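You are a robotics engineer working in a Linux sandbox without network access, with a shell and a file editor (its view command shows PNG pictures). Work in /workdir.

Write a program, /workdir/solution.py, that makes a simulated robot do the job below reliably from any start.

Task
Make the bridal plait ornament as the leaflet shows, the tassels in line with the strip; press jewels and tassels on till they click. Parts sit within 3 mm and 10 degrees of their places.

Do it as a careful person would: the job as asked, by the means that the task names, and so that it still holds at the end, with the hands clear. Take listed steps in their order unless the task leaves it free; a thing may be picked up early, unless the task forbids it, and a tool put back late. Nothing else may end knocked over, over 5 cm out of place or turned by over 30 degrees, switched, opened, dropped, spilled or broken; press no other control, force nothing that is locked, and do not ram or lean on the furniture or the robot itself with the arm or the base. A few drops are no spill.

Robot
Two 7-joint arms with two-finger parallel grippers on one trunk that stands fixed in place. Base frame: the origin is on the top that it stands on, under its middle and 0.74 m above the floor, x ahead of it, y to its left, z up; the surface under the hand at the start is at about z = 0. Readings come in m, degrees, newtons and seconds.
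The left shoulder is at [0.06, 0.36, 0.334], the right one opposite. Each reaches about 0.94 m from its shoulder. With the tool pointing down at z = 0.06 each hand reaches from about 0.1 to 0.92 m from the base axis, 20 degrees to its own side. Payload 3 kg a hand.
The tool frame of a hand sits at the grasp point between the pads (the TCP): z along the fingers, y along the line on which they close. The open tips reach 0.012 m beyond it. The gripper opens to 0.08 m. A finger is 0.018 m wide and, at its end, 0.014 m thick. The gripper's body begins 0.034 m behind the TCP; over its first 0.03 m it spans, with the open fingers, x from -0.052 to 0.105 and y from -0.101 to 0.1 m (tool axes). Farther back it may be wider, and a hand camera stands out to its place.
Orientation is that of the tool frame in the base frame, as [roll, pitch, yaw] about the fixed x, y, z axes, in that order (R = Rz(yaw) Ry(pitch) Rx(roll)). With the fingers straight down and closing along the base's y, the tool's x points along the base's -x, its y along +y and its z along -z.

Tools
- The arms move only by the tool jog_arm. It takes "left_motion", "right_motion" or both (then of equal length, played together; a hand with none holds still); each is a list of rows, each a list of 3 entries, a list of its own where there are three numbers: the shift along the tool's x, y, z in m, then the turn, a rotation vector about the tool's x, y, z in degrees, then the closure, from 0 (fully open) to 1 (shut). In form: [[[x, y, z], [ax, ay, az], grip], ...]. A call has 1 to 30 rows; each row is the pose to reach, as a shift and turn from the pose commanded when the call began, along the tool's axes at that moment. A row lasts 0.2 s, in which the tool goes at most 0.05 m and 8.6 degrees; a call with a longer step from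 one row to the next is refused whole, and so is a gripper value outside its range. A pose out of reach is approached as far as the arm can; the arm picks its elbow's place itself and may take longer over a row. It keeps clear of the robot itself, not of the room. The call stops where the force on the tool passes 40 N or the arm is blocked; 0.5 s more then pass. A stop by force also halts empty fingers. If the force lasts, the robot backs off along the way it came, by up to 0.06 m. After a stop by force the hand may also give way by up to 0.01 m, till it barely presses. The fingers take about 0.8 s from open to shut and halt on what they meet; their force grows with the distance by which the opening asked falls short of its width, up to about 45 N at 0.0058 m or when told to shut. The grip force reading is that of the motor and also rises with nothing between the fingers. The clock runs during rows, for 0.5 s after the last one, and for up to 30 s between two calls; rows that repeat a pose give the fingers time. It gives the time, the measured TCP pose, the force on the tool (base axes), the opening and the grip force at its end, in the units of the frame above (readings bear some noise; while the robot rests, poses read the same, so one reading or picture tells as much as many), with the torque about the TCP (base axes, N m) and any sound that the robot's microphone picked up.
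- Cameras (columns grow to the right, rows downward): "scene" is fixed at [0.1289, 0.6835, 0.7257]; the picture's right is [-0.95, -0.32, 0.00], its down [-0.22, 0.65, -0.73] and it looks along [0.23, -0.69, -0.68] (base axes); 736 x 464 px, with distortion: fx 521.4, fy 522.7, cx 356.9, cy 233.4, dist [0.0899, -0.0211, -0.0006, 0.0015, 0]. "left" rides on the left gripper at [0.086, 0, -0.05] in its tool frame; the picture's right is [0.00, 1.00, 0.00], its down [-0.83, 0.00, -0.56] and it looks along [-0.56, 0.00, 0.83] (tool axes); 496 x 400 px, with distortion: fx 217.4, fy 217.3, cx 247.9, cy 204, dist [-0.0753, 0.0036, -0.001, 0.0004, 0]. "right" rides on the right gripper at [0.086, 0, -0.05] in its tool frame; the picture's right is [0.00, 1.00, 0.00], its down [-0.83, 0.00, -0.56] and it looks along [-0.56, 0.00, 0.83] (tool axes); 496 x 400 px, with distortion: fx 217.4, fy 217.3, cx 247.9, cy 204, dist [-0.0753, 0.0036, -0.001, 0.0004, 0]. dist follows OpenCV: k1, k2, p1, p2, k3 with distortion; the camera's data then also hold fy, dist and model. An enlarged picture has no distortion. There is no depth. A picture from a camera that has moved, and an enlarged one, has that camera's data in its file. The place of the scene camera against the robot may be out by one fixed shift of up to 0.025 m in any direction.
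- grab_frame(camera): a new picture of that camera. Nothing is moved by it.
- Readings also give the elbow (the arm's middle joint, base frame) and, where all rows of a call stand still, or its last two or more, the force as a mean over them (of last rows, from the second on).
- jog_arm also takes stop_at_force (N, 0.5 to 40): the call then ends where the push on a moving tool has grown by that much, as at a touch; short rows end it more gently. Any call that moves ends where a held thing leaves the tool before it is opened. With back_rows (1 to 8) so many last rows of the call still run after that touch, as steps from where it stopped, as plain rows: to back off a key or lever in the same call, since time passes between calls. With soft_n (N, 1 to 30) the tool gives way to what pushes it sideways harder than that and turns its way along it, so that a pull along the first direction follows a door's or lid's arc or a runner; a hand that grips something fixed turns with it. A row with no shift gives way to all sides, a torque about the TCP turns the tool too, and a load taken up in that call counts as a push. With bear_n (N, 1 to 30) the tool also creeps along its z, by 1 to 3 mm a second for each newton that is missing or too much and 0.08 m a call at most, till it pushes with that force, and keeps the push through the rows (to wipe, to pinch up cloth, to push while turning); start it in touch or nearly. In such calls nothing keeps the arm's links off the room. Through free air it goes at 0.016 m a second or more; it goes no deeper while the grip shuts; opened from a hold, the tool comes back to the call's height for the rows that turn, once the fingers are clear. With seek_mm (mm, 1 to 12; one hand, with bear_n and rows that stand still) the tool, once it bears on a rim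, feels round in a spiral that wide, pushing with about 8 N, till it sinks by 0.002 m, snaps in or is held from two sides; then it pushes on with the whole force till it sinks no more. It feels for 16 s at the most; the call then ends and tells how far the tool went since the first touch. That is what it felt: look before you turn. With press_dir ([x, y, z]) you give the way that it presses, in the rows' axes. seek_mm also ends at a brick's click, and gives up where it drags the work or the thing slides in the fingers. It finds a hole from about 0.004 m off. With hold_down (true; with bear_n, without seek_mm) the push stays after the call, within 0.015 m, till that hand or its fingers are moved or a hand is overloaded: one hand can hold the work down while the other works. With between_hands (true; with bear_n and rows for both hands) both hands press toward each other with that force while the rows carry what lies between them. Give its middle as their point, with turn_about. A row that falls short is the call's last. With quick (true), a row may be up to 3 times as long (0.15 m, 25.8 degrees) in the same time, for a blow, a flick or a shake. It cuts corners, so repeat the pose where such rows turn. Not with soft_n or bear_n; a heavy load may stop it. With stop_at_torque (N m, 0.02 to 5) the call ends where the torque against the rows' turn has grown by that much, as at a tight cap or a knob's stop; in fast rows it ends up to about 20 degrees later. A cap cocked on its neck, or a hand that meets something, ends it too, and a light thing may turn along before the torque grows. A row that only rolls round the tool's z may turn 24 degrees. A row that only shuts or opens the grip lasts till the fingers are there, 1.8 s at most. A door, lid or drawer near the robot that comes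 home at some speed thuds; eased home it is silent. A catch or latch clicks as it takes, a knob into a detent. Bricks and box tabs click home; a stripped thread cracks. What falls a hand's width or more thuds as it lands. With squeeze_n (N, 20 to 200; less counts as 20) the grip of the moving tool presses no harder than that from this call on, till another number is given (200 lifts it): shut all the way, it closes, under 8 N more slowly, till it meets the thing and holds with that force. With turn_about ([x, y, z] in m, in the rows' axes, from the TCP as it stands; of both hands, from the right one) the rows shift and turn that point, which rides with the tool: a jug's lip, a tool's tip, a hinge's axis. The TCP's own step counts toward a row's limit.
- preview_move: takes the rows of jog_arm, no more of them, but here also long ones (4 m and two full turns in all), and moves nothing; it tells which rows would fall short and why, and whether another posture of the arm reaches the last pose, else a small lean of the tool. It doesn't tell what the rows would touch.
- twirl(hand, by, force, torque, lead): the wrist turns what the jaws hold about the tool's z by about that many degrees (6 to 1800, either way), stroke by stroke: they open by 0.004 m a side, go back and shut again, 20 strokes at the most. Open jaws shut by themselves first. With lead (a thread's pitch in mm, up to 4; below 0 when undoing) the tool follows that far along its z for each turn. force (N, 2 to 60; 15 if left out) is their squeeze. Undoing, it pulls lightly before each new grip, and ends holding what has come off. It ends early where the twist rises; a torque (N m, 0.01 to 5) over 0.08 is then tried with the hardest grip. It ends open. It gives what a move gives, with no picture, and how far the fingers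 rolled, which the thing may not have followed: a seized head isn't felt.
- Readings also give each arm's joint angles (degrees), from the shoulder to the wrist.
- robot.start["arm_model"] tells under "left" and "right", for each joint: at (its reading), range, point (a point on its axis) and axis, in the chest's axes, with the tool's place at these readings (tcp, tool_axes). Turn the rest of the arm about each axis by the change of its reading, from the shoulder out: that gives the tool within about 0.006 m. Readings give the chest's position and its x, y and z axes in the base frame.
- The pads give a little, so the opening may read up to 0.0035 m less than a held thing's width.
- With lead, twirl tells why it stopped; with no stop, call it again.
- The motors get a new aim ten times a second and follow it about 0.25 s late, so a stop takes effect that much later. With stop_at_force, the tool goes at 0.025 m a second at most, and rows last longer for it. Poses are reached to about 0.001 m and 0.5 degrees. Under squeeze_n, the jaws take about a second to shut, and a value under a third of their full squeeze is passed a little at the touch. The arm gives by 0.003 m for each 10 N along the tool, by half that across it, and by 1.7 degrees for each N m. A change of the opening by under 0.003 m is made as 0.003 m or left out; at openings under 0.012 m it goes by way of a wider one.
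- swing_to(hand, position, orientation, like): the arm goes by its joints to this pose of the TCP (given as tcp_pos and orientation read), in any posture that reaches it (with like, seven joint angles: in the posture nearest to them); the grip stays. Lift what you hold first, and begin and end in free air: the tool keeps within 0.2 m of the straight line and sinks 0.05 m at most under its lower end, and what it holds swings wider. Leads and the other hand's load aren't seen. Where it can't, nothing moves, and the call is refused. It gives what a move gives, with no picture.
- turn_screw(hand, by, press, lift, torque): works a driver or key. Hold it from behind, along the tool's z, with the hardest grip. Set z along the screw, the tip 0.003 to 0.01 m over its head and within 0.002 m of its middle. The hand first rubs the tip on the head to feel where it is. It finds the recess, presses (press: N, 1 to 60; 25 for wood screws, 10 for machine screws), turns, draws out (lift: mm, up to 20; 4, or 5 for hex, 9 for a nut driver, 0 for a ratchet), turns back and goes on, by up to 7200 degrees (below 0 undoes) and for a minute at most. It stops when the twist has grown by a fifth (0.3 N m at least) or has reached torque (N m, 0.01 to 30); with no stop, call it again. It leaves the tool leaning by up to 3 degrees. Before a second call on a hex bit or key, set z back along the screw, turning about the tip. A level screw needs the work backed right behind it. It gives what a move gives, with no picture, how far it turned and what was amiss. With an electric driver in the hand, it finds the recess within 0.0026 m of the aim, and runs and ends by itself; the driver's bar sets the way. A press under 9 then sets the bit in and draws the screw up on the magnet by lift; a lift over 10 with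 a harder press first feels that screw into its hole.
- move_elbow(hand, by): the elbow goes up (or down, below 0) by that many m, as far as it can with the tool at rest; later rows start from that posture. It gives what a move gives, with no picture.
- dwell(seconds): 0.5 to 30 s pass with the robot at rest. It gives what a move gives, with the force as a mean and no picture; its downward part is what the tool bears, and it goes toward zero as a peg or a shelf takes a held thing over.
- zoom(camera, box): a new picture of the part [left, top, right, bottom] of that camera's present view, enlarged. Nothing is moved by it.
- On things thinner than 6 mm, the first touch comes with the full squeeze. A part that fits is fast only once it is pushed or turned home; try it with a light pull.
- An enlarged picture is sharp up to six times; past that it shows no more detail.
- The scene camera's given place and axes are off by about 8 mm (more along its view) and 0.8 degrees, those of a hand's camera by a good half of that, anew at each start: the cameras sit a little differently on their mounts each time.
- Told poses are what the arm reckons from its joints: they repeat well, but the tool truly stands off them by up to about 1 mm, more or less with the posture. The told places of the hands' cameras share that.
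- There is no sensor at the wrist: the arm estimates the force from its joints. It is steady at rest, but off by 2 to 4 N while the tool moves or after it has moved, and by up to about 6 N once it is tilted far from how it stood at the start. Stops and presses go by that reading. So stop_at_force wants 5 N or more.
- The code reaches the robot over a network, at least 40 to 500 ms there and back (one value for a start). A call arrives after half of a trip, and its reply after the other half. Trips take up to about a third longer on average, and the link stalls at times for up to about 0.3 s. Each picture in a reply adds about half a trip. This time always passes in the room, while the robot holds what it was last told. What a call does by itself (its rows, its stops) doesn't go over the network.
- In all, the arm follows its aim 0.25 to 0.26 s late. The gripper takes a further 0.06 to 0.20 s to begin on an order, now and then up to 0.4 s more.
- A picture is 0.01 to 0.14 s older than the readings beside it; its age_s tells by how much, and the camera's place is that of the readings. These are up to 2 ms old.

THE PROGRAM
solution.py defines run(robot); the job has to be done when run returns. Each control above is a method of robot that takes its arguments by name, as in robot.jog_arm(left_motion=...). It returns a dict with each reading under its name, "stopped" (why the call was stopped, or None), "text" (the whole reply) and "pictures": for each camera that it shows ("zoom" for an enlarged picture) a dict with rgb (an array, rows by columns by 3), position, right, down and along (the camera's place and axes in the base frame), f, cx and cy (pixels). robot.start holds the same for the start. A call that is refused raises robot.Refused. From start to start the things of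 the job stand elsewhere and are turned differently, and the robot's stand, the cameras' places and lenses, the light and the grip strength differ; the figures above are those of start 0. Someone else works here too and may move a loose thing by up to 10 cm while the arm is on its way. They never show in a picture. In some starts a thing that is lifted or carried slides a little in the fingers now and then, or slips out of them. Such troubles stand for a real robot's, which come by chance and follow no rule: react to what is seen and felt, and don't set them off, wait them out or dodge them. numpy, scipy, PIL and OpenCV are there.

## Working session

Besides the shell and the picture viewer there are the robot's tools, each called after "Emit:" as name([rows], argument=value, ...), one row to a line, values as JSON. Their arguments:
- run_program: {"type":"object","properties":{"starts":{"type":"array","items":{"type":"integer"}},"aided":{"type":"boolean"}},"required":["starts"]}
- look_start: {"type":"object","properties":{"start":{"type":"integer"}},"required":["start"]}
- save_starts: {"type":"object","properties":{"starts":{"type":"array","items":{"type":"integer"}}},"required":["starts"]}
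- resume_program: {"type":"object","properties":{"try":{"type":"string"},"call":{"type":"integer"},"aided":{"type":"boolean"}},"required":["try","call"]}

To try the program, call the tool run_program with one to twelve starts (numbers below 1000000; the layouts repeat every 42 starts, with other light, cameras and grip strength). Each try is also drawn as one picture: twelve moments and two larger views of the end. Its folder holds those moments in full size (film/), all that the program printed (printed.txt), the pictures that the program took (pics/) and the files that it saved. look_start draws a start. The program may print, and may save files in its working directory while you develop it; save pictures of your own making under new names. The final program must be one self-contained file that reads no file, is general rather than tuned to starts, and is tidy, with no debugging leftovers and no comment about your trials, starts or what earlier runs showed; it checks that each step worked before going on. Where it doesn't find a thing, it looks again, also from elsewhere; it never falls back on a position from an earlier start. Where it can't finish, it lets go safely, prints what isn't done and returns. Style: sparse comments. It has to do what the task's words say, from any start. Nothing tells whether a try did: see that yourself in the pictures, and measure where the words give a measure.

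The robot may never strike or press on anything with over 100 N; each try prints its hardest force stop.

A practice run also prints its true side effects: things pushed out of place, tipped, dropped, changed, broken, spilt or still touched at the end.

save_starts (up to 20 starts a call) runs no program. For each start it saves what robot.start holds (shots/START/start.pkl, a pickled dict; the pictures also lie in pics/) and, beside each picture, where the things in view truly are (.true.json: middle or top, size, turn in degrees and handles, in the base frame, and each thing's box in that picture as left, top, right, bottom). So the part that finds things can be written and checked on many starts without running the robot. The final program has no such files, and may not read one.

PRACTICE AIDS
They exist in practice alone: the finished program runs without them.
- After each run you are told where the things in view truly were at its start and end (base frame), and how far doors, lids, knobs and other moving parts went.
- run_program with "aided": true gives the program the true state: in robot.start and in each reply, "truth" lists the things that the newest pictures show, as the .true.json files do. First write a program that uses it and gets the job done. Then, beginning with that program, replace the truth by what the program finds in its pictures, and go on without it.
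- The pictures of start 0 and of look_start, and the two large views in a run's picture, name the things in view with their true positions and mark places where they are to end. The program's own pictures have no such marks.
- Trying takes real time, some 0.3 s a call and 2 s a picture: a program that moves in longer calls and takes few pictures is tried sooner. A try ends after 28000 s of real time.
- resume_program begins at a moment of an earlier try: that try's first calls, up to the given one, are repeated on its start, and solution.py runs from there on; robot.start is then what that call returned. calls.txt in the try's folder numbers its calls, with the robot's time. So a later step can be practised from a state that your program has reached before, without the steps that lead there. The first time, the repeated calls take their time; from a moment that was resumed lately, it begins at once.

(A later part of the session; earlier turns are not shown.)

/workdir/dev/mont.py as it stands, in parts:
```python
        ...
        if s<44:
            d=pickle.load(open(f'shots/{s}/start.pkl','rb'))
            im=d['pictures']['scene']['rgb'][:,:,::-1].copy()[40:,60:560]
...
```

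```bash
cd /workdir; cat > dev/base0.py <<'E'
import time, pickle
import numpy as np, cv2
from scipy.spatial.transform import Rotation as Rot
DOWN=np.diag([-1.,1.,-1.])
def Rz(a): return Rot.from_euler('z',a,degrees=True).as_matrix()
def Ry(a): return Rot.from_euler('y',a,degrees=True).as_matrix()
def Rx(a): return Rot.from_euler('x',a,degrees=True).as_matrix()
class Arm:
    def __init__(s,robot,name):
        s.r=robot; s.n=name; s.read(robot.start); s.p=s.mp.copy(); s.R=s.mR.copy(); s.g=max(0,1-s.w/0.08)
    def read(s,d):
        s.d=d; s.mp=np.array(d[s.n+'_tcp_pos']); s.mR=Rot.from_euler('xyz',d[s.n+'_orientation'],degrees=True).as_matrix(); s.w=d[s.n+'_width']; s.F=np.array(d[s.n+'_wrist_force'])
    def go(s,p=None,R=None,g=None,step=0.04,hold=0,**kw):
        p=s.p if p is None else np.array(p,float); R=s.R if R is None else R; g=s.g if g is None else g
        while True:
            dp=s.R.T@(p-s.p); rv=Rot.from_matrix(s.R.T@R).as_rotvec(degrees=True)
            n=int(max(1,np.ceil(np.linalg.norm(dp)/step),np.ceil(np.linalg.norm(rv)/8)))
            m=min(n,30-hold)
            rows=[[(dp*i/n).tolist(),(rv*i/n).tolist(),g] for i in range(1,m+1)]
            rows+= [rows[-1]]*hold
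            t=time.time()
            d=s.r.jog_arm(**{s.n+'_motion':rows},**kw); s.read(d); s.g=g
            s.p=s.p+s.R@dp*m/n; s.R=s.R@Rot.from_rotvec(rv*m/n,degrees=True).as_matrix()
            print(s.n,'go',s.p.round(4),'err',((s.mp-s.p)*1000).round(1),Rot.from_matrix(s.R.T@s.mR).as_rotvec(degrees=True).round(2),'F',s.F,'w',s.w,d[s.n+'_grip_force'],d['stopped'],d['time_s'],round(time.time()-t,2),d[s.n+'_joint angles'])
            if d['stopped']: s.p=s.mp.copy(); s.R=s.mR.copy(); return d
            if m==n: return d
def proj(c,P):
    q=np.array(P)-c['position']; z=q@c['along']; x=q@c['right']/z; y=q@c['down']/z
    if 'dist' in c and c['dist'] is not None:
        k1,k2,p1,p2,k3=c['dist']; r2=x*x+y*y; k=1+k1*r2+k2*r2*r2
        x,y=x*k+2*p1*x*y+p2*(r2+2*x*x),y*k+p1*(r2+2*y*y)+2*p2*x*y
    return np.array([c['cx']+c['f']*x,c['cy']+c.get('fy',c['f'])*y]).T
def save(name,pic):
    pic=dict(pic); pickle.dump(pic,open(name+'.pkl','wb')); cv2.imwrite(name+'.png',pic['rgb'][:,:,::-1])
E
cat dev/base0.py - > solution.py <<'E'
def run(robot):
    L=Arm(robot,'left'); R=Arm(robot,'right')
    d=L.go([0.35,0.25,0.33]); print(d['text']); print(d.keys(), d['pictures'].keys())
    R.go([0.35,-0.35,0.33])
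    L.go([0.38,0.04,0.2],Ry(-20)@DOWN)
    t=time.time(); d=robot.grab_frame(camera='left'); print(time.time()-t,d['text']); c=d['pictures']['left']; save('a0',c)
    t=time.time(); d=robot.zoom(camera='left',box=[60,50,440,350]); print(time.time()-t,d['text']); c=d['pictures']['zoom']; save('a1',c); print({k:v for k,v in c.items() if k!='rgb'},c['rgb'].shape)
    def look(A,name,P,h=0.05,half=45,yaw=0,back=0.02):
        P=np.array(P)
        A.go(P+[0,0,0.12]+Rz(yaw)@[back,0,0],Rz(yaw)@DOWN)
        A.go(P+[0,0,h]+Rz(yaw)@[back,0,0])
        c=robot.grab_frame(camera=A.n)['pictures'][A.n]; save(name,c)
        u=proj(c,P)
        t=time.time();z=robot.zoom(camera=A.n,box=[int(u[0]-half),int(u[1]-half),int(u[0]+half),int(u[1]+half)])['pictures']['zoom']; save(name+'z',z); print(time.time()-t,{k:v for k,v in z.items() if k!='rgb'},z['rgb'].shape)
        A.go(P+[0,0,0.12]+Rz(yaw)@[back,0,0])
    look(L,'w',[0.398,0.292,0.028],half=70)
    look(L,'t1',[0.252,0.314,0.022],half=80)
    look(L,'head',[0.303,0.12,0.025],half=80)
    look(L,'t2',[0.131,0.127,0.01],half=80,yaw=-60)
    look(L,'j',[0.18,0.062,0.019],half=40,yaw=-40)
    L.go([0.3,0.3,0.25],DOWN)
    look(R,'j2',[0.212,-0.343,0.007],half=40,yaw=90)
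E
```

```text
(no output)
```

Emit:
run_program(starts=[6], aided=true)

```text
start 6: the program ran to its end; ended at 39 s after 36 calls; force stops 0; side effects: pressed on wallx- with the arm or base; picture: runs/005_start6/film.png
truly, at the start (base frame, m): large bud wreath middle [0.398, 0.037, 0.028], turned -90.0 degrees; large bud wreath middle [0.398, 0.292, 0.028], turned -59.0 degrees; medium bud wreath middle [0.398, -0.133, 0.028], turned -28.0 degrees; medium bud wreath middle [0.398, 0.207, 0.028], turned 3.0 degrees; small bud wreath middle [0.398, -0.048, 0.028], turned 34.0 degrees; small bud wreath middle [0.398, 0.122, 0.028], turned 65.0 degrees; jewel middle [0.14, -0.138, 0.007], turned -60.0 degrees; jewel middle [0.18, 0.062, 0.019], turned -109.0 degrees; jewel middle [0.134, -0.091, 0.007], turned 23.0 degrees; jewel middle [0.14, -0.222, 0.007], turned 146.0 degrees; jewel middle [0.116, 0.171, 0.007], turned 11.0 degrees; jewel middle [0.212, -0.343, 0.007], turned 114.0 degrees; tassel middle [0.252, 0.314, 0.022], turned 75.0 degrees; tassel middle [0.131, 0.127, 0.01], turned -141.0 degrees; tassel middle [0.32, 0.253, 0.022], turned -90.0 degrees; plait ornament leaflet middle [0.562, 0.041, 0.133], turned -89.0 degrees
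truly, at the end (base frame, m): large bud wreath middle [0.398, 0.037, 0.028], turned -90.0 degrees; large bud wreath middle [0.398, 0.292, 0.028], turned -59.0 degrees; medium bud wreath middle [0.398, -0.133, 0.028], turned -28.0 degrees; medium bud wreath middle [0.398, 0.207, 0.028], turned 3.0 degrees; small bud wreath middle [0.398, -0.048, 0.028], turned 34.0 degrees; small bud wreath middle [0.398, 0.122, 0.028], turned 65.0 degrees; jewel middle [0.14, -0.138, 0.007], turned -60.0 degrees; jewel middle [0.18, 0.062, 0.019], turned -109.0 degrees; jewel middle [0.134, -0.091, 0.007], turned 23.0 degrees; jewel middle [0.14, -0.222, 0.007], turned 146.0 degrees; jewel middle [0.212, -0.343, 0.007], turned 114.0 degrees; tassel middle [0.252, 0.314, 0.022], turned 75.0 degrees; tassel middle [0.131, 0.127, 0.01], turned -141.0 degrees; tassel middle [0.32, 0.253, 0.022], turned -90.0 degrees; silk kerchief middle [0.312, 0.509, 0.026], its own corners [[0.204, 0.49, 0.064], [0.225, 0.605, 0.0], [0.452, 0.471, 0.001], [0.363, 0.385, 0.036]], 27% lying open; plait strip middle [0.303, -0.04, 0.025], turned -90.0 degrees
.0 None 25.5 0.75 [0.7, -61.9, 89.3, 169.1, 83.6, 62.5, -47.2]
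0.6285157203674316 {'position': array([0.141, 0.178, 0.158]), 'right': array([ 0.8671,  0.4982, -0.0015]), 'down': array([ 0.4122, -0.7157,  0.5637]), 'along': array([ 0.2797, -0.4894, -0.826 ]), 'f': 497.9, 'cx': 374.8, 'cy': 384.5, 'age_s': 0.033} (394, 496, 3)
left go [0.141  0.1097 0.13  ] err [43.5 -6.1 48.6] [ 0.  -0.3  0.2] F [ 1.1  1.1 -1.9] w 0.08 0.0 None 27.2 0.94 [7.8, -68.2, 71.4, 169.6, 68.1, 71.6, -42.1]
left go [0.1953 0.0491 0.139 ] err [43.7 -6.7 48.5] [ 0.2  0.3 -0. ] F [ 0.1  1.2 -1.7] w 0.08 0.0 None 28.5 1.34 [-12.5, -64.0, 77.8, 155.3, 68.1, 71.7, -27.0]
left go [0.1953 0.0491 0.069 ] err [44.1 -5.8 48.5] [-0.   0.1  0.1] F [0.7 1.8 0.2] w 0.08 0.0 None 29.6 0.81 [-18.1, -61.7, 92.0, 155.6, 79.2, 63.7, -30.7]
0.7388966083526611 {'position': array([0.1727, 0.0979, 0.1677]), 'right': array([ 0.6438,  0.7652, -0.0018]), 'down': array([ 0.6338, -0.5319,  0.5616]), 'along': array([ 0.4289, -0.3628, -0.8274]), 'f': 1009.5, 'cx': 416.6, 'cy': 636.4, 'age_s': 0.037} (394, 496, 3)
left go [0.1953 0.0491 0.139 ] err [43.2 -6.6 48.1] [ 0.1 -0.2  0.1] F [-0.2  2.  -2.3] w 0.08 0.0 None 31.2 0.85 [-12.0, -63.7, 77.8, 155.5, 68.1, 70.9, -26.8]
left go [0.3  0.3  0.25] err [44.2 -6.3 48. ] [ 0.2  0.1 -0. ] F [ 0.5 -0.3 -1.9] w 0.08 0.0 None 33.6 1.8 [-38.0, -66.2, 46.3, 161.2, 42.4, 79.9, -24.3]
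right go [ 0.212 -0.323  0.127] err [ 90.5 -26.2 137.4] [-0.24  1.21 62.39] F [2.2 0.7 1. ] w 0.08 0.1 stopped in row 5 (right hand): the arm was blocked (forearm on something outside); the commanded pose is now the measured one 36.4 2.46 [21.8, -60.1, -21.2, 173.7, -20.6, 66.9, -8.1]
right go [ 0.212 -0.323  0.057] err [ 90.2 -26.7 206.6] [0.1 0.2 0.1] F [2.2 1.3 1.3] w 0.08 0.0 stopped in row 1 (right hand): the arm was blocked (forearm on something outside); the commanded pose is now the measured one 37.2 0.66 [21.8, -60.0, -21.3, 173.8, -20.9, 67.1, -7.9]
0.6085705757141113 {'position': array([ 0.2266, -0.3886,  0.3163]), 'right': array([-0.4638,  0.8859, -0.0082]), 'down': array([0.7425, 0.3936, 0.542 ]), 'along': array([ 0.4834,  0.2454, -0.8403]), 'f': 961.3, 'cx': 64.4, 'cy': 792.6, 'age_s': 0.033} (394, 496, 3)
right go [ 0.212 -0.323  0.127] err [ 89.5 -27.6 135.7] [0.1 0.3 0.1] F [1.9 0.8 1.2] w 0.08 0.0 stopped in row 1 (right hand): the arm was blocked (forearm on something outside); the commanded pose is now the measured one 38.6 0.93 [21.8, -60.0, -21.3, 173.8, -21.1, 67.3, -7.8]
```

```bash
cd /workdir/runs/005_start6; ls . pics film; cut -c1-400 printed.txt | head -70; cat calls.txt | head -8 | cut -c1-300
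```

```text
.:
a0.pkl
a0.png
a1.pkl
a1.png
calls.txt
film
film.png
head.pkl
head.png
headz.pkl
headz.png
j.pkl
j.png
j2.pkl
j2.png
j2z.pkl
j2z.png
jz.pkl
jz.png
pics
printed.txt
solution.py
t1.pkl
t1.png
t1z.pkl
t1z.png
t2.pkl
t2.png
t2z.pkl
t2z.png
w.pkl
w.png
wz.pkl
wz.png

film:
00_0s.png
01_6s.png
02_6s.png
03_11s.png
04_16s.png
05_16s.png
06_22s.png
07_22s.png
08_27s.png
09_34s.png
10_34s.png
11_39s.png

pics:
000_left.json
000_left.png
000_right.json
000_right.png
000_scene.json
000_scene.png
005_left.json
005_left.png
006_zoom.json
006_zoom.png
009_left.json
009_left.png
010_zoom.json
010_zoom.png
015_left.json
015_left.png
016_zoom.json
016_zoom.png
021_left.json
021_left.png
022_zoom.json
022_zoom.png
027_left.json
027_left.png
028_zoom.json
028_zoom.png
033_left.json
033_left.png
034_zoom.json
034_zoom.png
040_right.json
040_right.png
041_zoom.json
041_zoom.png
left go [0.35 0.25 0.33] err [-0.3 -0.4 -0.1] [-0.  -0.1  0. ] F [ 1.   0.6 -2.2] w 0.08 0.1 None 1.6 1.15 [14.5, -44.7, 5.8, 158.4, 4.5, 66.0, 16.9]
time_s: 1.6
left_tcp_pos: [0.3497, 0.2496, 0.3299]
left_orientation: [-180.0, 0.2, 180.0]
left_wrist_force: [1.0, 0.6, -2.2]
left_moment: [-0.06, 0.09, -0.02]
left_width: 0.08
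left_grip_force: 0.1
left_joint angles: [14.5, -44.7, 5.8, 158.4, 4.5, 66.0, 16.9]
left_elbow: [-0.101, 0.393, 0.6159]
right_tcp_pos: [0.5362, -0.1838, 0.2745]
right_orientation: [-179.9, -0.1, -179.9]
right_wrist_force: [-0.7, 0.3, 0.3]
right_moment: [-0.14, -0.15, -0.06]
right_width: 0.08
right_grip_force: 0.1
right_joint angles: [15.5, -2.8, 4.8, 130.9, 0.3, 52.0, 20.0]
right_elbow: [0.1219, -0.3358, 0.6541]
left joints allow a turn about the tool's z of: [280.0, -140.0]
chest position: [-0.0, 0.0, 0.334]
chest axes: [[1.0, 0.0001, 0.0], [-0.0001, 1.0, 0.0], [0.0, 0.0, 1.0]]
dict_keys(['stopped', 'text', 'time_s', 'left_tcp_pos', 'left_orientation', 'left_wrist_force', 'left_moment', 'left_width', 'left_grip_force', 'left_joint angles', 'left_elbow', 'right_tcp_pos', 'right_orientation', 'right_wrist_force', 'right_moment', 'right_width', 'right_grip_force', 'right_joint angles', 'right_elbow', "left joints allow a turn about the tool's z of", 'chest position', 'chest
right go [ 0.35 -0.35  0.33] err [-0.4 -0.3 -0.5] [-0.2 -0.2  0. ] F [0.  0.7 0. ] w 0.08 0.2 None 3.6 1.35 [7.3, -49.5, -5.1, 161.1, -4.0, 68.2, 5.4]
left go [0.38 0.04 0.2 ] err [-1.  -0.3  0.4] [-0.03  0.1   0.19] F [ 0.3  1.8 -0.7] w 0.08 0.0 None 5.7 1.37 [-0.6, -11.0, 48.3, 154.0, -18.4, 21.0, 64.5]
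0.8184225559234619 taken
0.5958566665649414 1.16 times; it has an f, cx and cy of its own
{'position': array([0.282 , 0.0399, 0.2182]), 'right': array([ 0.0036,  1.    , -0.001 ]), 'down': array([ 0.5875, -0.0013,  0.8092]), 'along': array([ 0.8092, -0.0035, -0.5875]), 'f': 252.8, 'cx': 245.2, 'cy': 201.9, 'age_s': 0.051} (394, 496, 3)
left go [0.418 0.292 0.148] err [0.1 0.5 0.3] [0.2 0.  0.3] F [ 0.1 -1.   0.1] w 0.08 0.1 None 8.3 1.46 [2.5, -9.9, 8.9, 162.7, 3.8, 27.0, 7.5]
left go [0.418 0.292 0.078] err [-0.  -0.3  0.2] [ 0.  -0.1  0.2] F [1.5 0.7 1.3] w 0.08 0.1 None 9.4 0.75 [1.3, 5.2, 8.6, 162.0, -3.5, 12.7, 13.1]
0.5732269287109375 {'position': array([0.3316, 0.2917, 0.1277]), 'right': array([1.8e-03, 1.0e+00, 2.0e-04]), 'down': array([ 0.8282, -0.0016,  0.5603]), 'along': array([ 5.603e-01, -8.000e-04, -8.283e-01]), 'f': 602.4, 'cx': 247.7, 'cy': 202.5, 'age_s': 0.024} (394, 496, 3)
left go [0.418 0.292 0.148] err [-0.3  0.2  0.6] [ 0.  -0.1  0.1] F [ 0.9 -0.1 -2.4] w 0.08 0.1 None 11.0 0.88 [1.7, -10.0, 9.9, 162.7, 3.8, 27.1, 8.0]
left go [0.272 0.314 0.142] err [43.6 -7.1  1.7] [-0.1 -0.1  0.2] F [ 1.3  0.2 -1.8] w 0.08 0.1 None 14.8 2.95 [-42.7, -74.0, 80.6, 173.9, 79.0, 74.9, -36.6]
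left go [0.272 0.314 0.072] err [43.8 -6.8 48.3] [-0.1  0.1  0.1] F [ 1.7  0.6 -0.2] w 0.08 0.2 None 15.6 0.66 [-44.7, -69.8, 86.2, 173.6, 83.8, 70.4, -37.9]
0.541877031326294 {'position': array([0.2296, 0.3064, 0.1706]), 'right': array([0.001 , 1.    , 0.0014]), 'down': array([ 0.8283, -0.0017,  0.5603]), 'along': array([ 5.603e-01,  6.000e-04, -8.283e-01]), 'f': 493.6, 'cx': 220.5, 'cy': 444.1, 'age_s': 0.039} (394, 496, 3)
left go [0.272 0.314 0.142] err [43.2 -6.7 48.2] [-0.1 -0.1  0.1] F [ 0.6  0.  -2.2] w 0.08 0.0 None 17.2 1.04 [-42.5, -81.1, 70.2, 172.7, 69.3, 83.6, -35.7]
left go [0.323 0.12  0.145] err [44.1 -7.4 48.6] [-0.1  0.1  0.1] F [ 0.2  2.2 -0.7] w 0.08 0.1 None 19.3 1.48 [-39.3, -63.4, 79.7, 149.9, 67.4, 72.2, -8.2]
left go [0.323 0.12  0.075] err [43.6 -6.5 48. ] [-0.1  0.1  0.1] F [1.4 0.7 1.3] w 0.08 0.0 None 20.3 0.87 [-44.4, -62.4, 92.7, 150.5, 77.6, 65.1, -11.6]
0.6146092414855957 {'position': array([0.2803, 0.1131, 0.1736]), 'right': array([0.0012, 1.    , 0.0015]), 'down': array([ 0.8282, -0.0018,  0.5604]), 'along': array([ 5.604e-01,  6.000e-04, -8.282e-01]), 'f': 493.9, 'cx': 222.9, 'cy': 444.2, 'age_s': 0.052} (394, 496, 3)
left go [0.323 0.12  0.145] err [43.3 -6.1 48.4] [ 0.  -0.1  0.1] F [ 1.4  1.2 -2.6] w 0.08 0.1 None 22.0 0.85 [-39.0, -63.1, 79.5, 150.3, 67.4, 71.7, -8.2]
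left go [0.141  0.1097 0.13  ] err [43.9 -6.3 48.5] [ 0.  -0.2  0.3] F [ 1.7  1.7 -1.1] w 0.08 0.0 None 24.4 1.95 [7.4, -68.8, 71.8, 169.5, 68.4, 72.2, -42.4]
left go [0.141  0.1097 0.06  ] err [43.6 -6.2 48.2] [ 0.  -0.1  0.2] F [1.2 1.  0.5] w 0.08 0.0 None 25.5 0.75 [0.7, -61.9, 89.3, 169.1, 83.6, 62.5, -47.2]
0.6285157203674316 {'position': array([0.141, 0.178, 0.158]), 'right': array([ 0.8671,  0.4982, -0.0015]), 'down': array([ 0.4122, -0.7157,  0.5637]), 'along': array([ 0.2797, -0.4894, -0.826 ]), 'f': 497.9, 'cx': 374.8, 'cy': 384.5, 'age_s': 0.033} (394, 496, 3)
left go [0.141  0.1097 0.13  ] err [43.5 -6.1 48.6] [ 0.  -0.3  0.2] F [ 1.1  1.1 -1.9] w 0.08 0.0 None 27.2 0.94 [7.8, -68.2, 71.4, 169.6, 68.1, 71.6, -42.1]
left go [0.1953 0.0491 0.139 ] err [43.7 -6.7 48.5] [ 0.2  0.3 -0. ] F [ 0.1  1.2 -1.7] w 0.08 0.0 None 28.5 1.34 [-12.5, -64.0, 77.8, 155.3, 68.1, 71.7, -27.0]
left go [0.1953 0.0491 0.069 ] err [44.1 -5.8 48.5] [-0.   0.1  0.1] F [0.7 1.8 0.2] w 0.08 0.0 None 29.6 0.81 [-18.1, -61.7, 92.0, 155.6, 79.2, 63.7, -30.7]
0.7388966083526611 {'position': array([0.1727, 0.0979, 0.1677]), 'right': array([ 0.6438,  0.7652, -0.0018]), 'down': array([ 0.6338, -0.5319,  0.5616]), 'along': array([ 0.4289, -0.3628, -0.8274]), 'f': 1009.5, 'cx': 416.6, 'cy': 636.4, 'age_s': 0.037} (394, 496, 3)
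left go [0.1953 0.0491 0.139 ] err [43.2 -6.6 48.1] [ 0.1 -0.2  0.1] F [-0.2  2.  -2.3] w 0.08 0.0 None 31.2 0.85 [-12.0, -63.7, 77.8, 155.5, 68.1, 70.9, -26.8]
left go [0.3  0.3  0.25] err [44.2 -6.3 48. ] [ 0.2  0.1 -0. ] F [ 0.5 -0.3 -1.9] w 0.08 0.0 None 33.6 1.8 [-38.0, -66.2, 46.3, 161.2, 42.4, 79.9, -24.3]
right go [ 0.212 -0.323  0.127] err [ 90.5 -26.2 137.4] [-0.24  1.21 62.39] F [2.2 0.7 1. ] w 0.08 0.1 stopped in row 5 (right hand): the arm was blocked (forearm on something outside); the commanded pose is now the measured one 36.4 2.46 [21.8, -60.1, -21.2, 173.7, -20.6, 66.9, -8.1]
right go [ 0.212 -0.323  0.057] err [ 90.2 -26.7 206.6] [0.1 0.2 0.1] F [2.2 1.3 1.3] w 0.08 0.0 stopped in row 1 (right hand): the arm was blocked (forearm on something outside); the commanded pose is now the measured one 37.2 0.66 [21.8, -60.0, -21.3, 173.8, -20.9, 67.1, -7.9]
0.6085705757141113 {'position': array([ 0.2266, -0.3886,  0.3163]), 'right': array([-0.4638,  0.8859, -0.0082]), 'down': array([0.7425, 0.3936, 0.542 ]), 'along': array([ 0.4834,  0.2454, -0.8403]), 'f': 961.3, 'cx': 64.4, 'cy': 792.6, 'age_s': 0.033} (394, 496, 3)
right go [ 0.212 -0.323  0.127] err [ 89.5 -27.6 135.7] [0.1 0.3 0.1] F [1.9 0.8 1.2] w 0.08 0.0 stopped in row 1 (right hand): the arm was blocked (forearm on something outside); the commanded pose is now the measured one 38.6 0.93 [21.8, -60.0, -21.3, 173.8, -21.1, 67.3, -7.8]
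1 1.6 s jog_arm
2 3.6 s jog_arm
3 5.7 s jog_arm
4 5.9 s grab_frame
5 6.2 s zoom
6 8.3 s jog_arm
7 9.4 s jog_arm
8 9.6 s grab_frame
```

View /workdir/runs/005_start6/film.png

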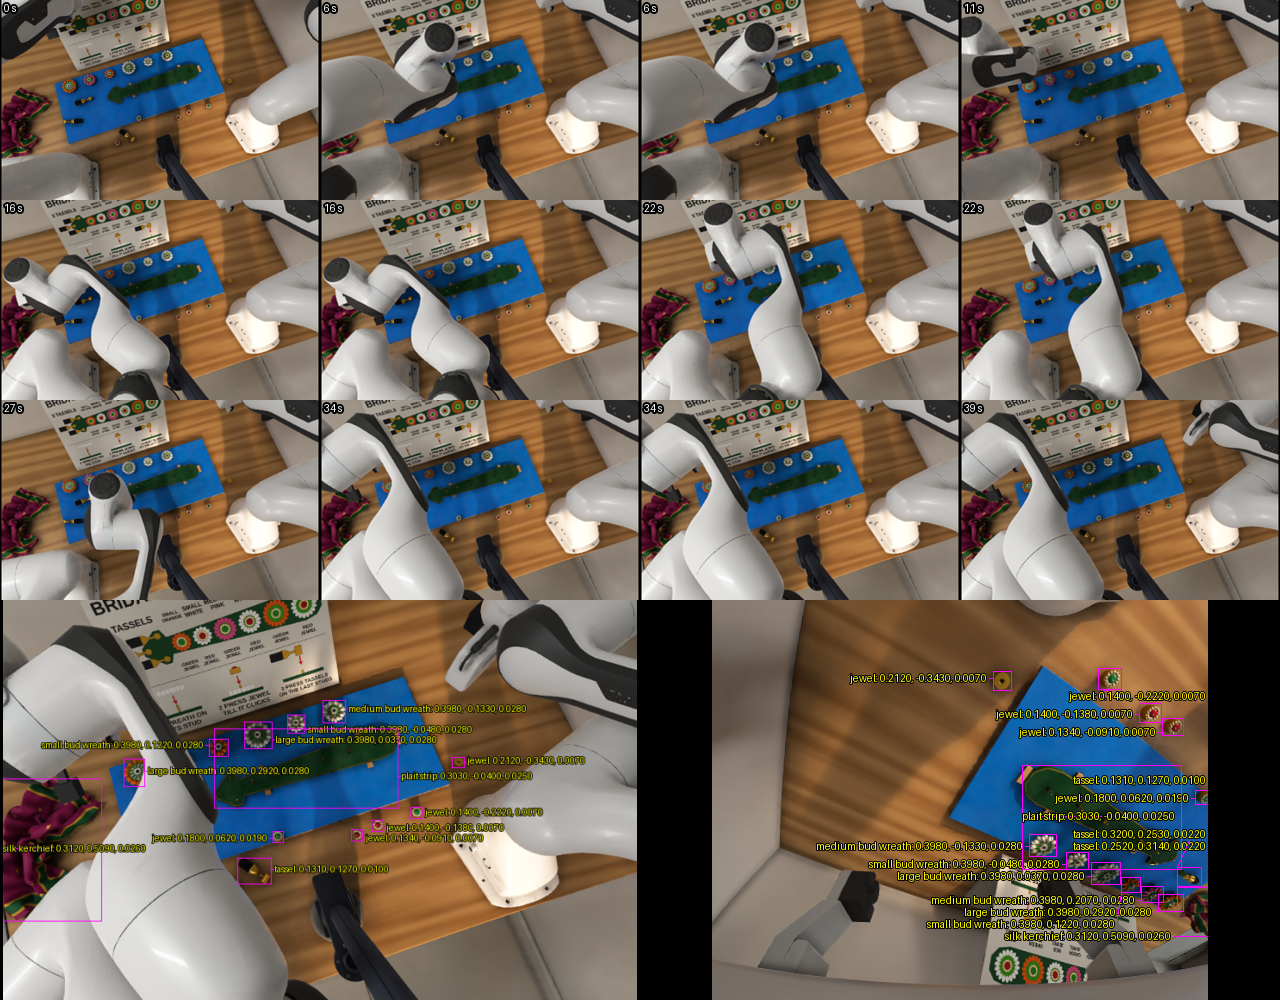

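```bash
cd /workdir; cat > dev/tile.py <<'E'
import sys,cv2,numpy as np,os
out=sys.argv[1]; nc=int(sys.argv[2]); sc=float(sys.argv[3]); fs=sys.argv[4:]
ims=[]
for f in fs:
    im=cv2.imread(f); im=cv2.resize(im,None,fx=sc,fy=sc,interpolation=cv2.INTER_CUBIC if sc>1 else cv2.INTER_AREA); cv2.putText(im,os.path.basename(f)[:-4],(3,14),0,0.5,(0,255,255),1); ims.append(im)
h=max(i.shape[0] for i in ims); w=max(i.shape[1] for i in ims)
nr=(len(ims)+nc-1)//nc
T=np.zeros((nr*h,nc*w,3),np.uint8)
for k,i in enumerate(ims): T[k//nc*h:k//nc*h+i.shape[0],k%nc*w:k%nc*w+i.shape[1]]=i
cv2.imwrite(out,T)
E
cd runs/005_start6; python3 ../../dev/tile.py /workdir/dev/t.png 3 1.3 a0.png a1.png wz.png t1z.png headz.png t2z.png jz.png j2z.png w.png
```

```text
(no output)
```

View /workdir/dev/t.png

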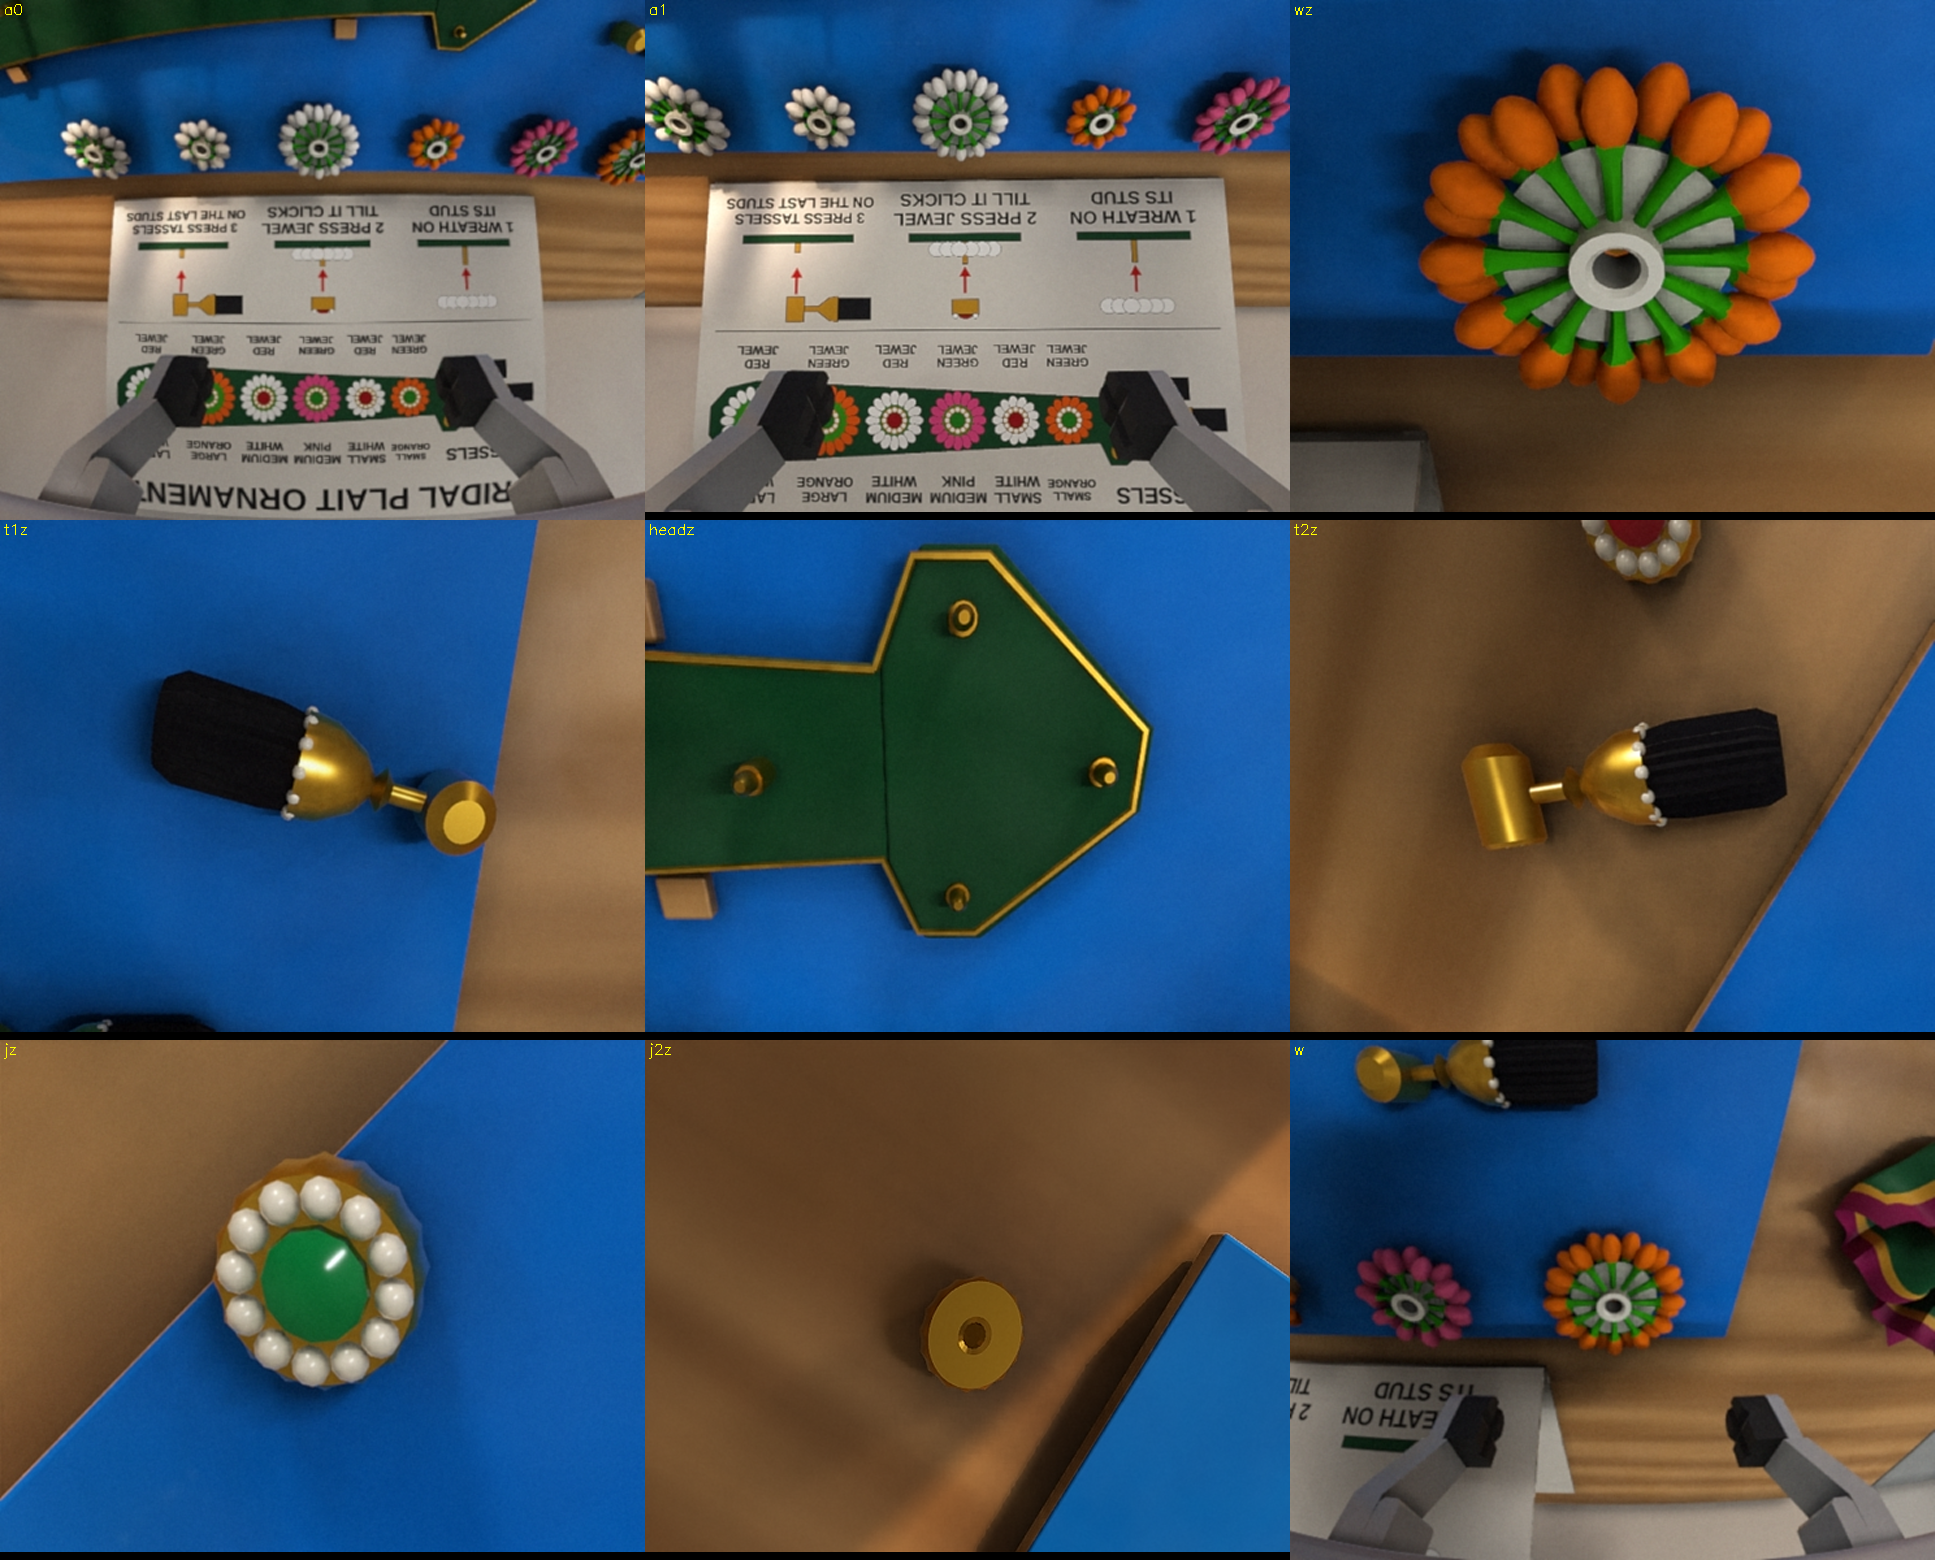

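```bash
cd /workdir; python3 - <<'E'
import pickle,numpy as np,cv2,json
from scipy.spatial.transform import Rotation as Rot
ims=[]
for s in range(44):
    d=pickle.load(open(f'shots/{s}/start.pkl','rb'))
    o=[]
    for n in ('left','right'):
        c=d['pictures'][n]; R=Rot.from_euler('xyz',d[n+'_orientation'],degrees=True).as_matrix()
        o+= [(R.T@(c['position']-d[n+'_tcp_pos'])*1000).round(1),(R.T@c['along']).round(3),c['f'],c['cx'],c['cy'],c['rgb'].shape[:2]]
    if s<8: print(s,*o)
    if s<42:
        im=d['pictures']['left']['rgb'][::-1,::-1,::-1].copy()
        im=cv2.resize(im,None,fx=.57,fy=.57,interpolation=cv2.INTER_AREA); cv2.putText(im,str(s),(5,15),0,0.6,(0,255,255),2); ims.append(im)
cv2.imwrite('dev/t.png',np.vstack([np.hstack(ims[i*7:i*7+7]) for i in range(6)]))
P=np.array([[*pickle.load(open(f'shots/{s}/start.pkl','rb'))['left_tcp_pos'],*pickle.load(open(f'shots/{s}/start.pkl','rb'))['right_tcp_pos']] for s in range(44)])
print(P.min(0),P.max(0))
E
python3 -c "import torch" ; python3 -c "import mujoco"; python3 -c "import cv2,scipy,numpy,sys;print(cv2.__version__,scipy.__version__,numpy.__version__,sys.version)"; python3 -c "import matplotlib"
```

```text
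0 [ 86.1  -0.7 -50.2] [-0.563  0.     0.826] 217.4 247.9 204.0 (400, 496) [ 86.   -0.  -51.2] [-0.562  0.001  0.827] 217.4 247.9 204.0 (400, 496)
1 [ 86.   -0.7 -50. ] [-0.562 -0.001  0.827] 217.4 247.9 204.0 (400, 496) [ 86.1  -0.  -51. ] [-0.562 -0.001  0.827] 217.4 247.9 204.0 (400, 496)
2 [ 86.   -0.7 -50. ] [-0.563 -0.001  0.827] 217.4 247.9 204.0 (400, 496) [ 86.1  -0.1 -51. ] [-0.563 -0.001  0.827] 217.4 247.9 204.0 (400, 496)
3 [ 86.   -0.7 -50. ] [-0.562 -0.001  0.827] 217.4 247.9 204.0 (400, 496) [ 85.8   0.2 -51.2] [-0.561 -0.001  0.828] 217.4 247.9 204.0 (400, 496)
4 [ 86.3  -0.5 -50.3] [-0.562 -0.     0.827] 217.4 247.9 204.0 (400, 496) [ 86.2  -0.2 -50.9] [-0.563  0.001  0.827] 217.4 247.9 204.0 (400, 496)
5 [ 86.1  -0.8 -50.2] [-0.563  0.     0.827] 217.4 247.9 204.0 (400, 496) [ 86.    0.1 -51.1] [-0.563  0.001  0.827] 217.4 247.9 204.0 (400, 496)
6 [ 86.3  -0.4 -50.1] [-0.561  0.001  0.828] 217.4 247.9 204.0 (400, 496) [ 86.1  -0.  -51. ] [-0.561  0.001  0.828] 217.4 247.9 204.0 (400, 496)
7 [ 86.3  -0.7 -50.3] [-0.563 -0.001  0.827] 217.4 247.9 204.0 (400, 496) [ 86.    0.  -50.9] [-0.563 -0.001  0.827] 217.4 247.9 204.0 (400, 496)
[ 0.4277  0.0452  0.247   0.4561 -0.473   0.2411] [0.6677 0.5214 0.3573 0.6776 0.037  0.3552]
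4.12.0 1.16.1 2.3.5 3.13.15 (main, Aug  5 2026, 12:25:43) [GCC 15.3.0]Traceback (most recent call last):
  File "<string>", line 1, in <module>
    import torch
ModuleNotFoundError: No module named 'torch'
Traceback (most recent call last):
  File "<string>", line 1, in <module>
    import matplotlib
ModuleNotFoundError: No module named 'matplotlib'
```

View /workdir/dev/t.png

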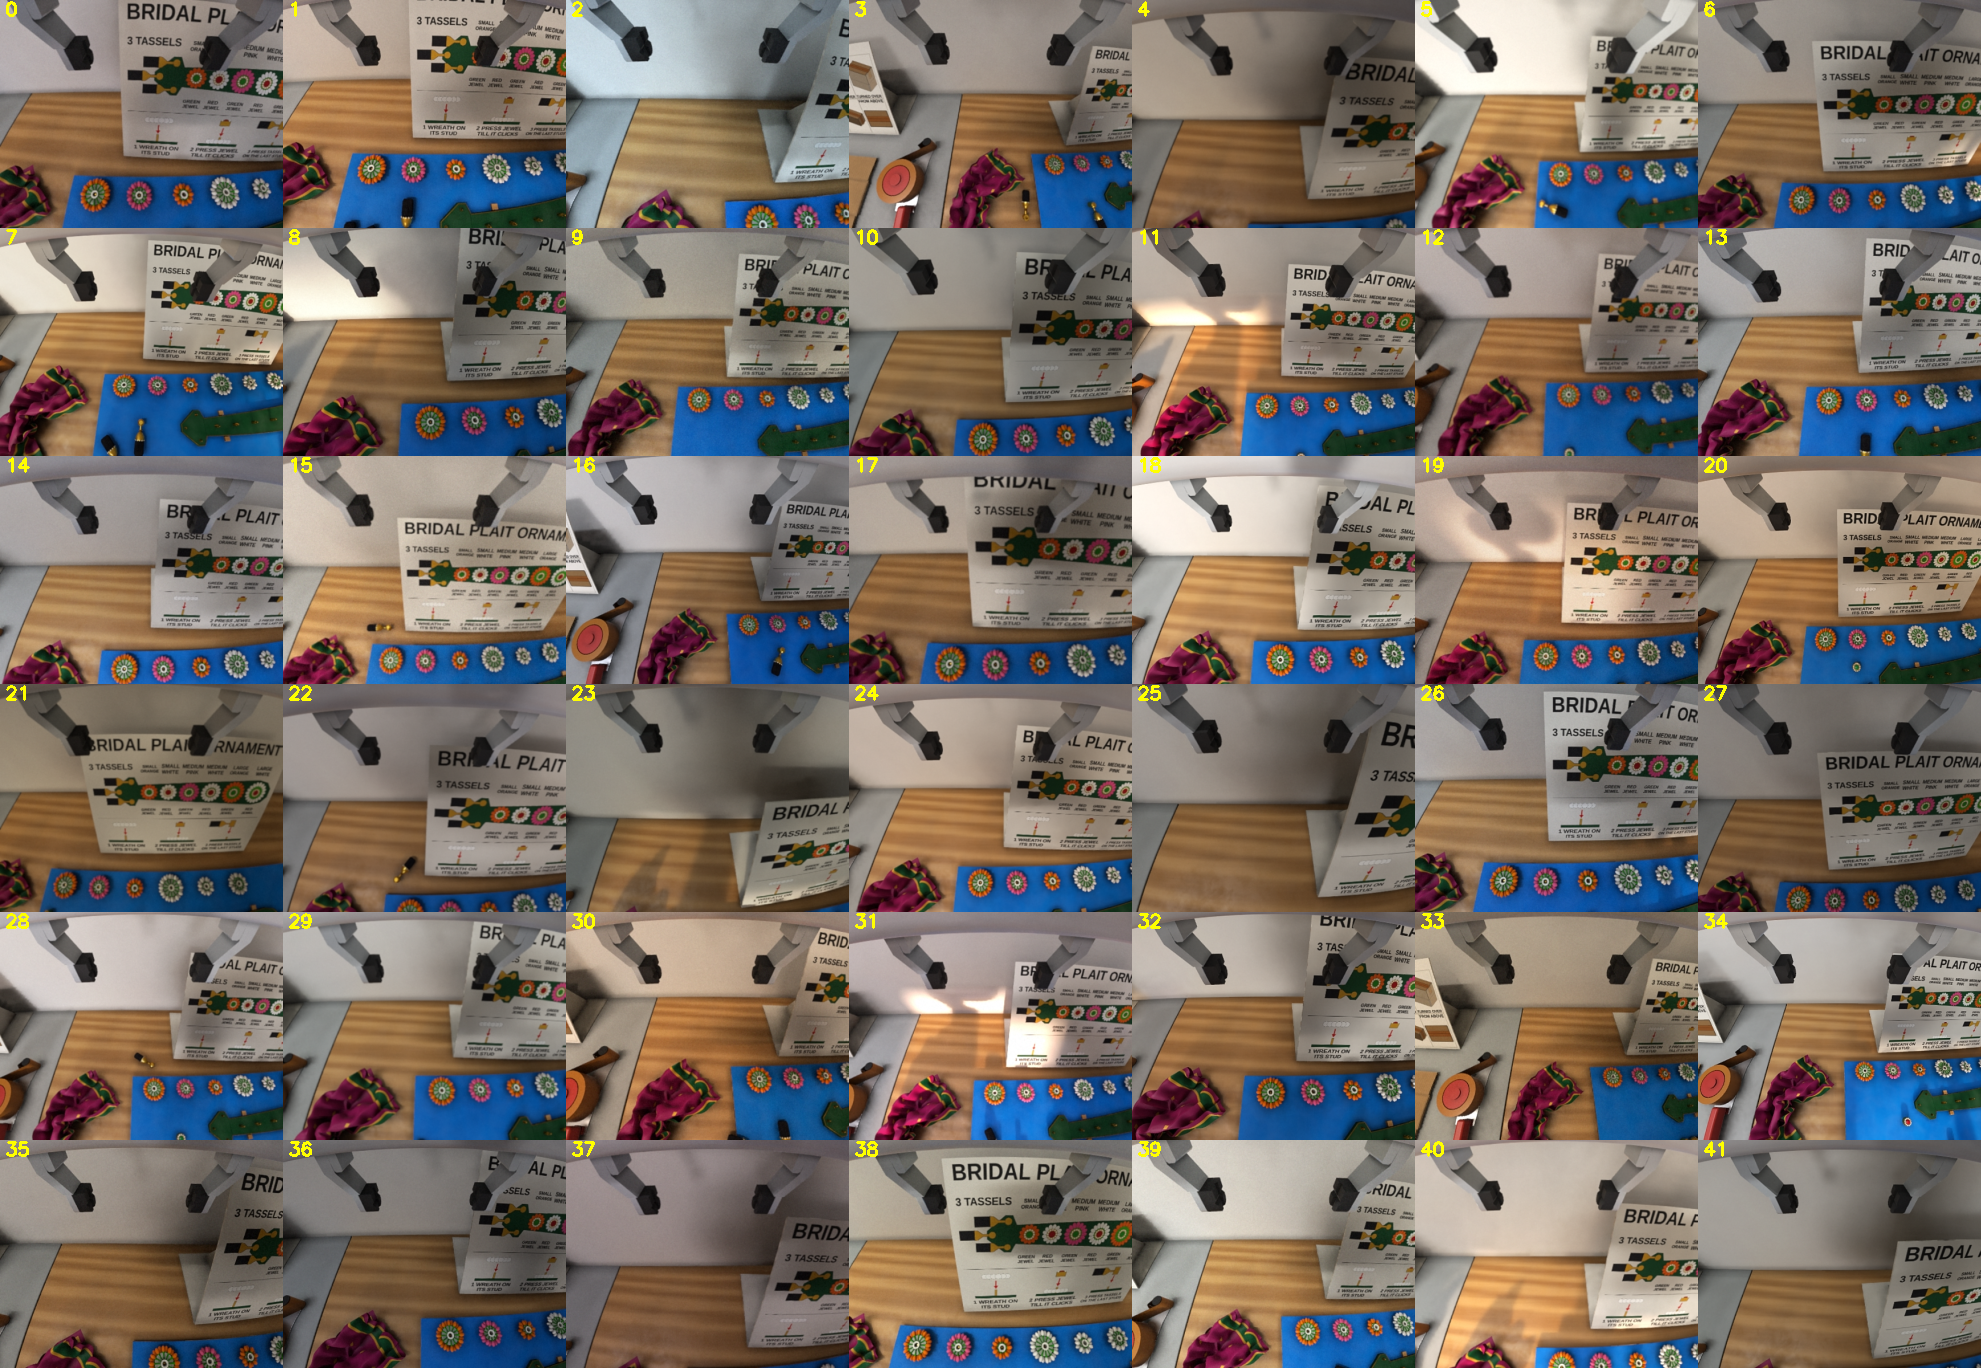

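```bash
cd /workdir; cat dev/base0.py - > solution.py <<'E'
def run(robot):
    L=Arm(robot,'left'); R=Arm(robot,'right')
    def shot(A,name):
        c=robot.grab_frame(camera=A.n)['pictures'][A.n]; save(name,c); return c
    def zoom(A,name,c,P,half):
        u=proj(c,P)
        z=robot.zoom(camera=A.n,box=[int(u[0]-half*1.26),int(u[1]-half),int(u[0]+half*1.26),int(u[1]+half)])['pictures']['zoom']; save(name,z)
    L.go(L.p+[0,0,0.05]); R.go(R.p+[0,0,0.05])
    L.go([0.38,0.12,0.3]); R.go([0.38,-0.15,0.3])
    L.go([0.33,0.10,0.08])
    R.go([0.33,-0.06,0.22],Rz(90)@Ry(-25)@DOWN)
    c=shot(R,'g0'); zoom(R,'g0z',c,[0.31,0.1,0.14],100)
    L.go([0.33,0.10,0.06],Rz(-90)@DOWN)
    c=shot(R,'g1'); zoom(R,'g1z',c,[0.33,0.1,0.1],80)
    L.go(g=1,hold=5)
    zoom(R,'g2z',c,[0.33,0.1,0.07],35)
    L.go([0.33,0.10,0.06],DOWN)
    zoom(R,'g3z',c,[0.33,0.1,0.07],35)
    c=shot(L,'f1'); zoom(L,'f1z',c,L.p,40)
    L.go(g=0.7,hold=5); zoom(L,'f2z',c,L.p,70)
    L.go([0.42,0.3,0.3],g=0)
    R.go([0.33,0.0,0.3],Rz(150)@DOWN)
    shot(R,'post0')
    R.go([0.33,0.15,0.2],Rz(180)@DOWN)
    shot(R,'post1')
    R.go([0.25,0.15,0.2],Rz(120)@DOWN)
    shot(R,'post2')
    t=time.time();d=robot.preview_move(right_motion=[[[0,0,0.1],[0,0,0],0],[[-0.5,0,0.1],[0,0,0],0],[[0.4,0,0.1],[0,0,0],0]]); print(time.time()-t,d)
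    t=time.time();d=robot.preview_move(right_motion=[[[0,0,0.1],[0,0,0],0]]); print(time.time()-t,d)
    t=time.time();d=robot.move_elbow(hand='right',by=0.1); print(time.time()-t,d['text'])
    t=time.time();d=robot.dwell(seconds=0.5); print(time.time()-t,d['text'])
    for box in ([-20,-20,100,100],[10.5,10.5,100.2,80.3],[200,200,220,216],[0,0,496,400]):
        try:
            z=robot.zoom(camera='right',box=box); print(z['text'],{k:v for k,v in z['pictures']['zoom'].items() if k!='rgb'},z['pictures']['zoom']['rgb'].shape)
        except Exception as e: print(e)
E
```

```text
(no output)
```

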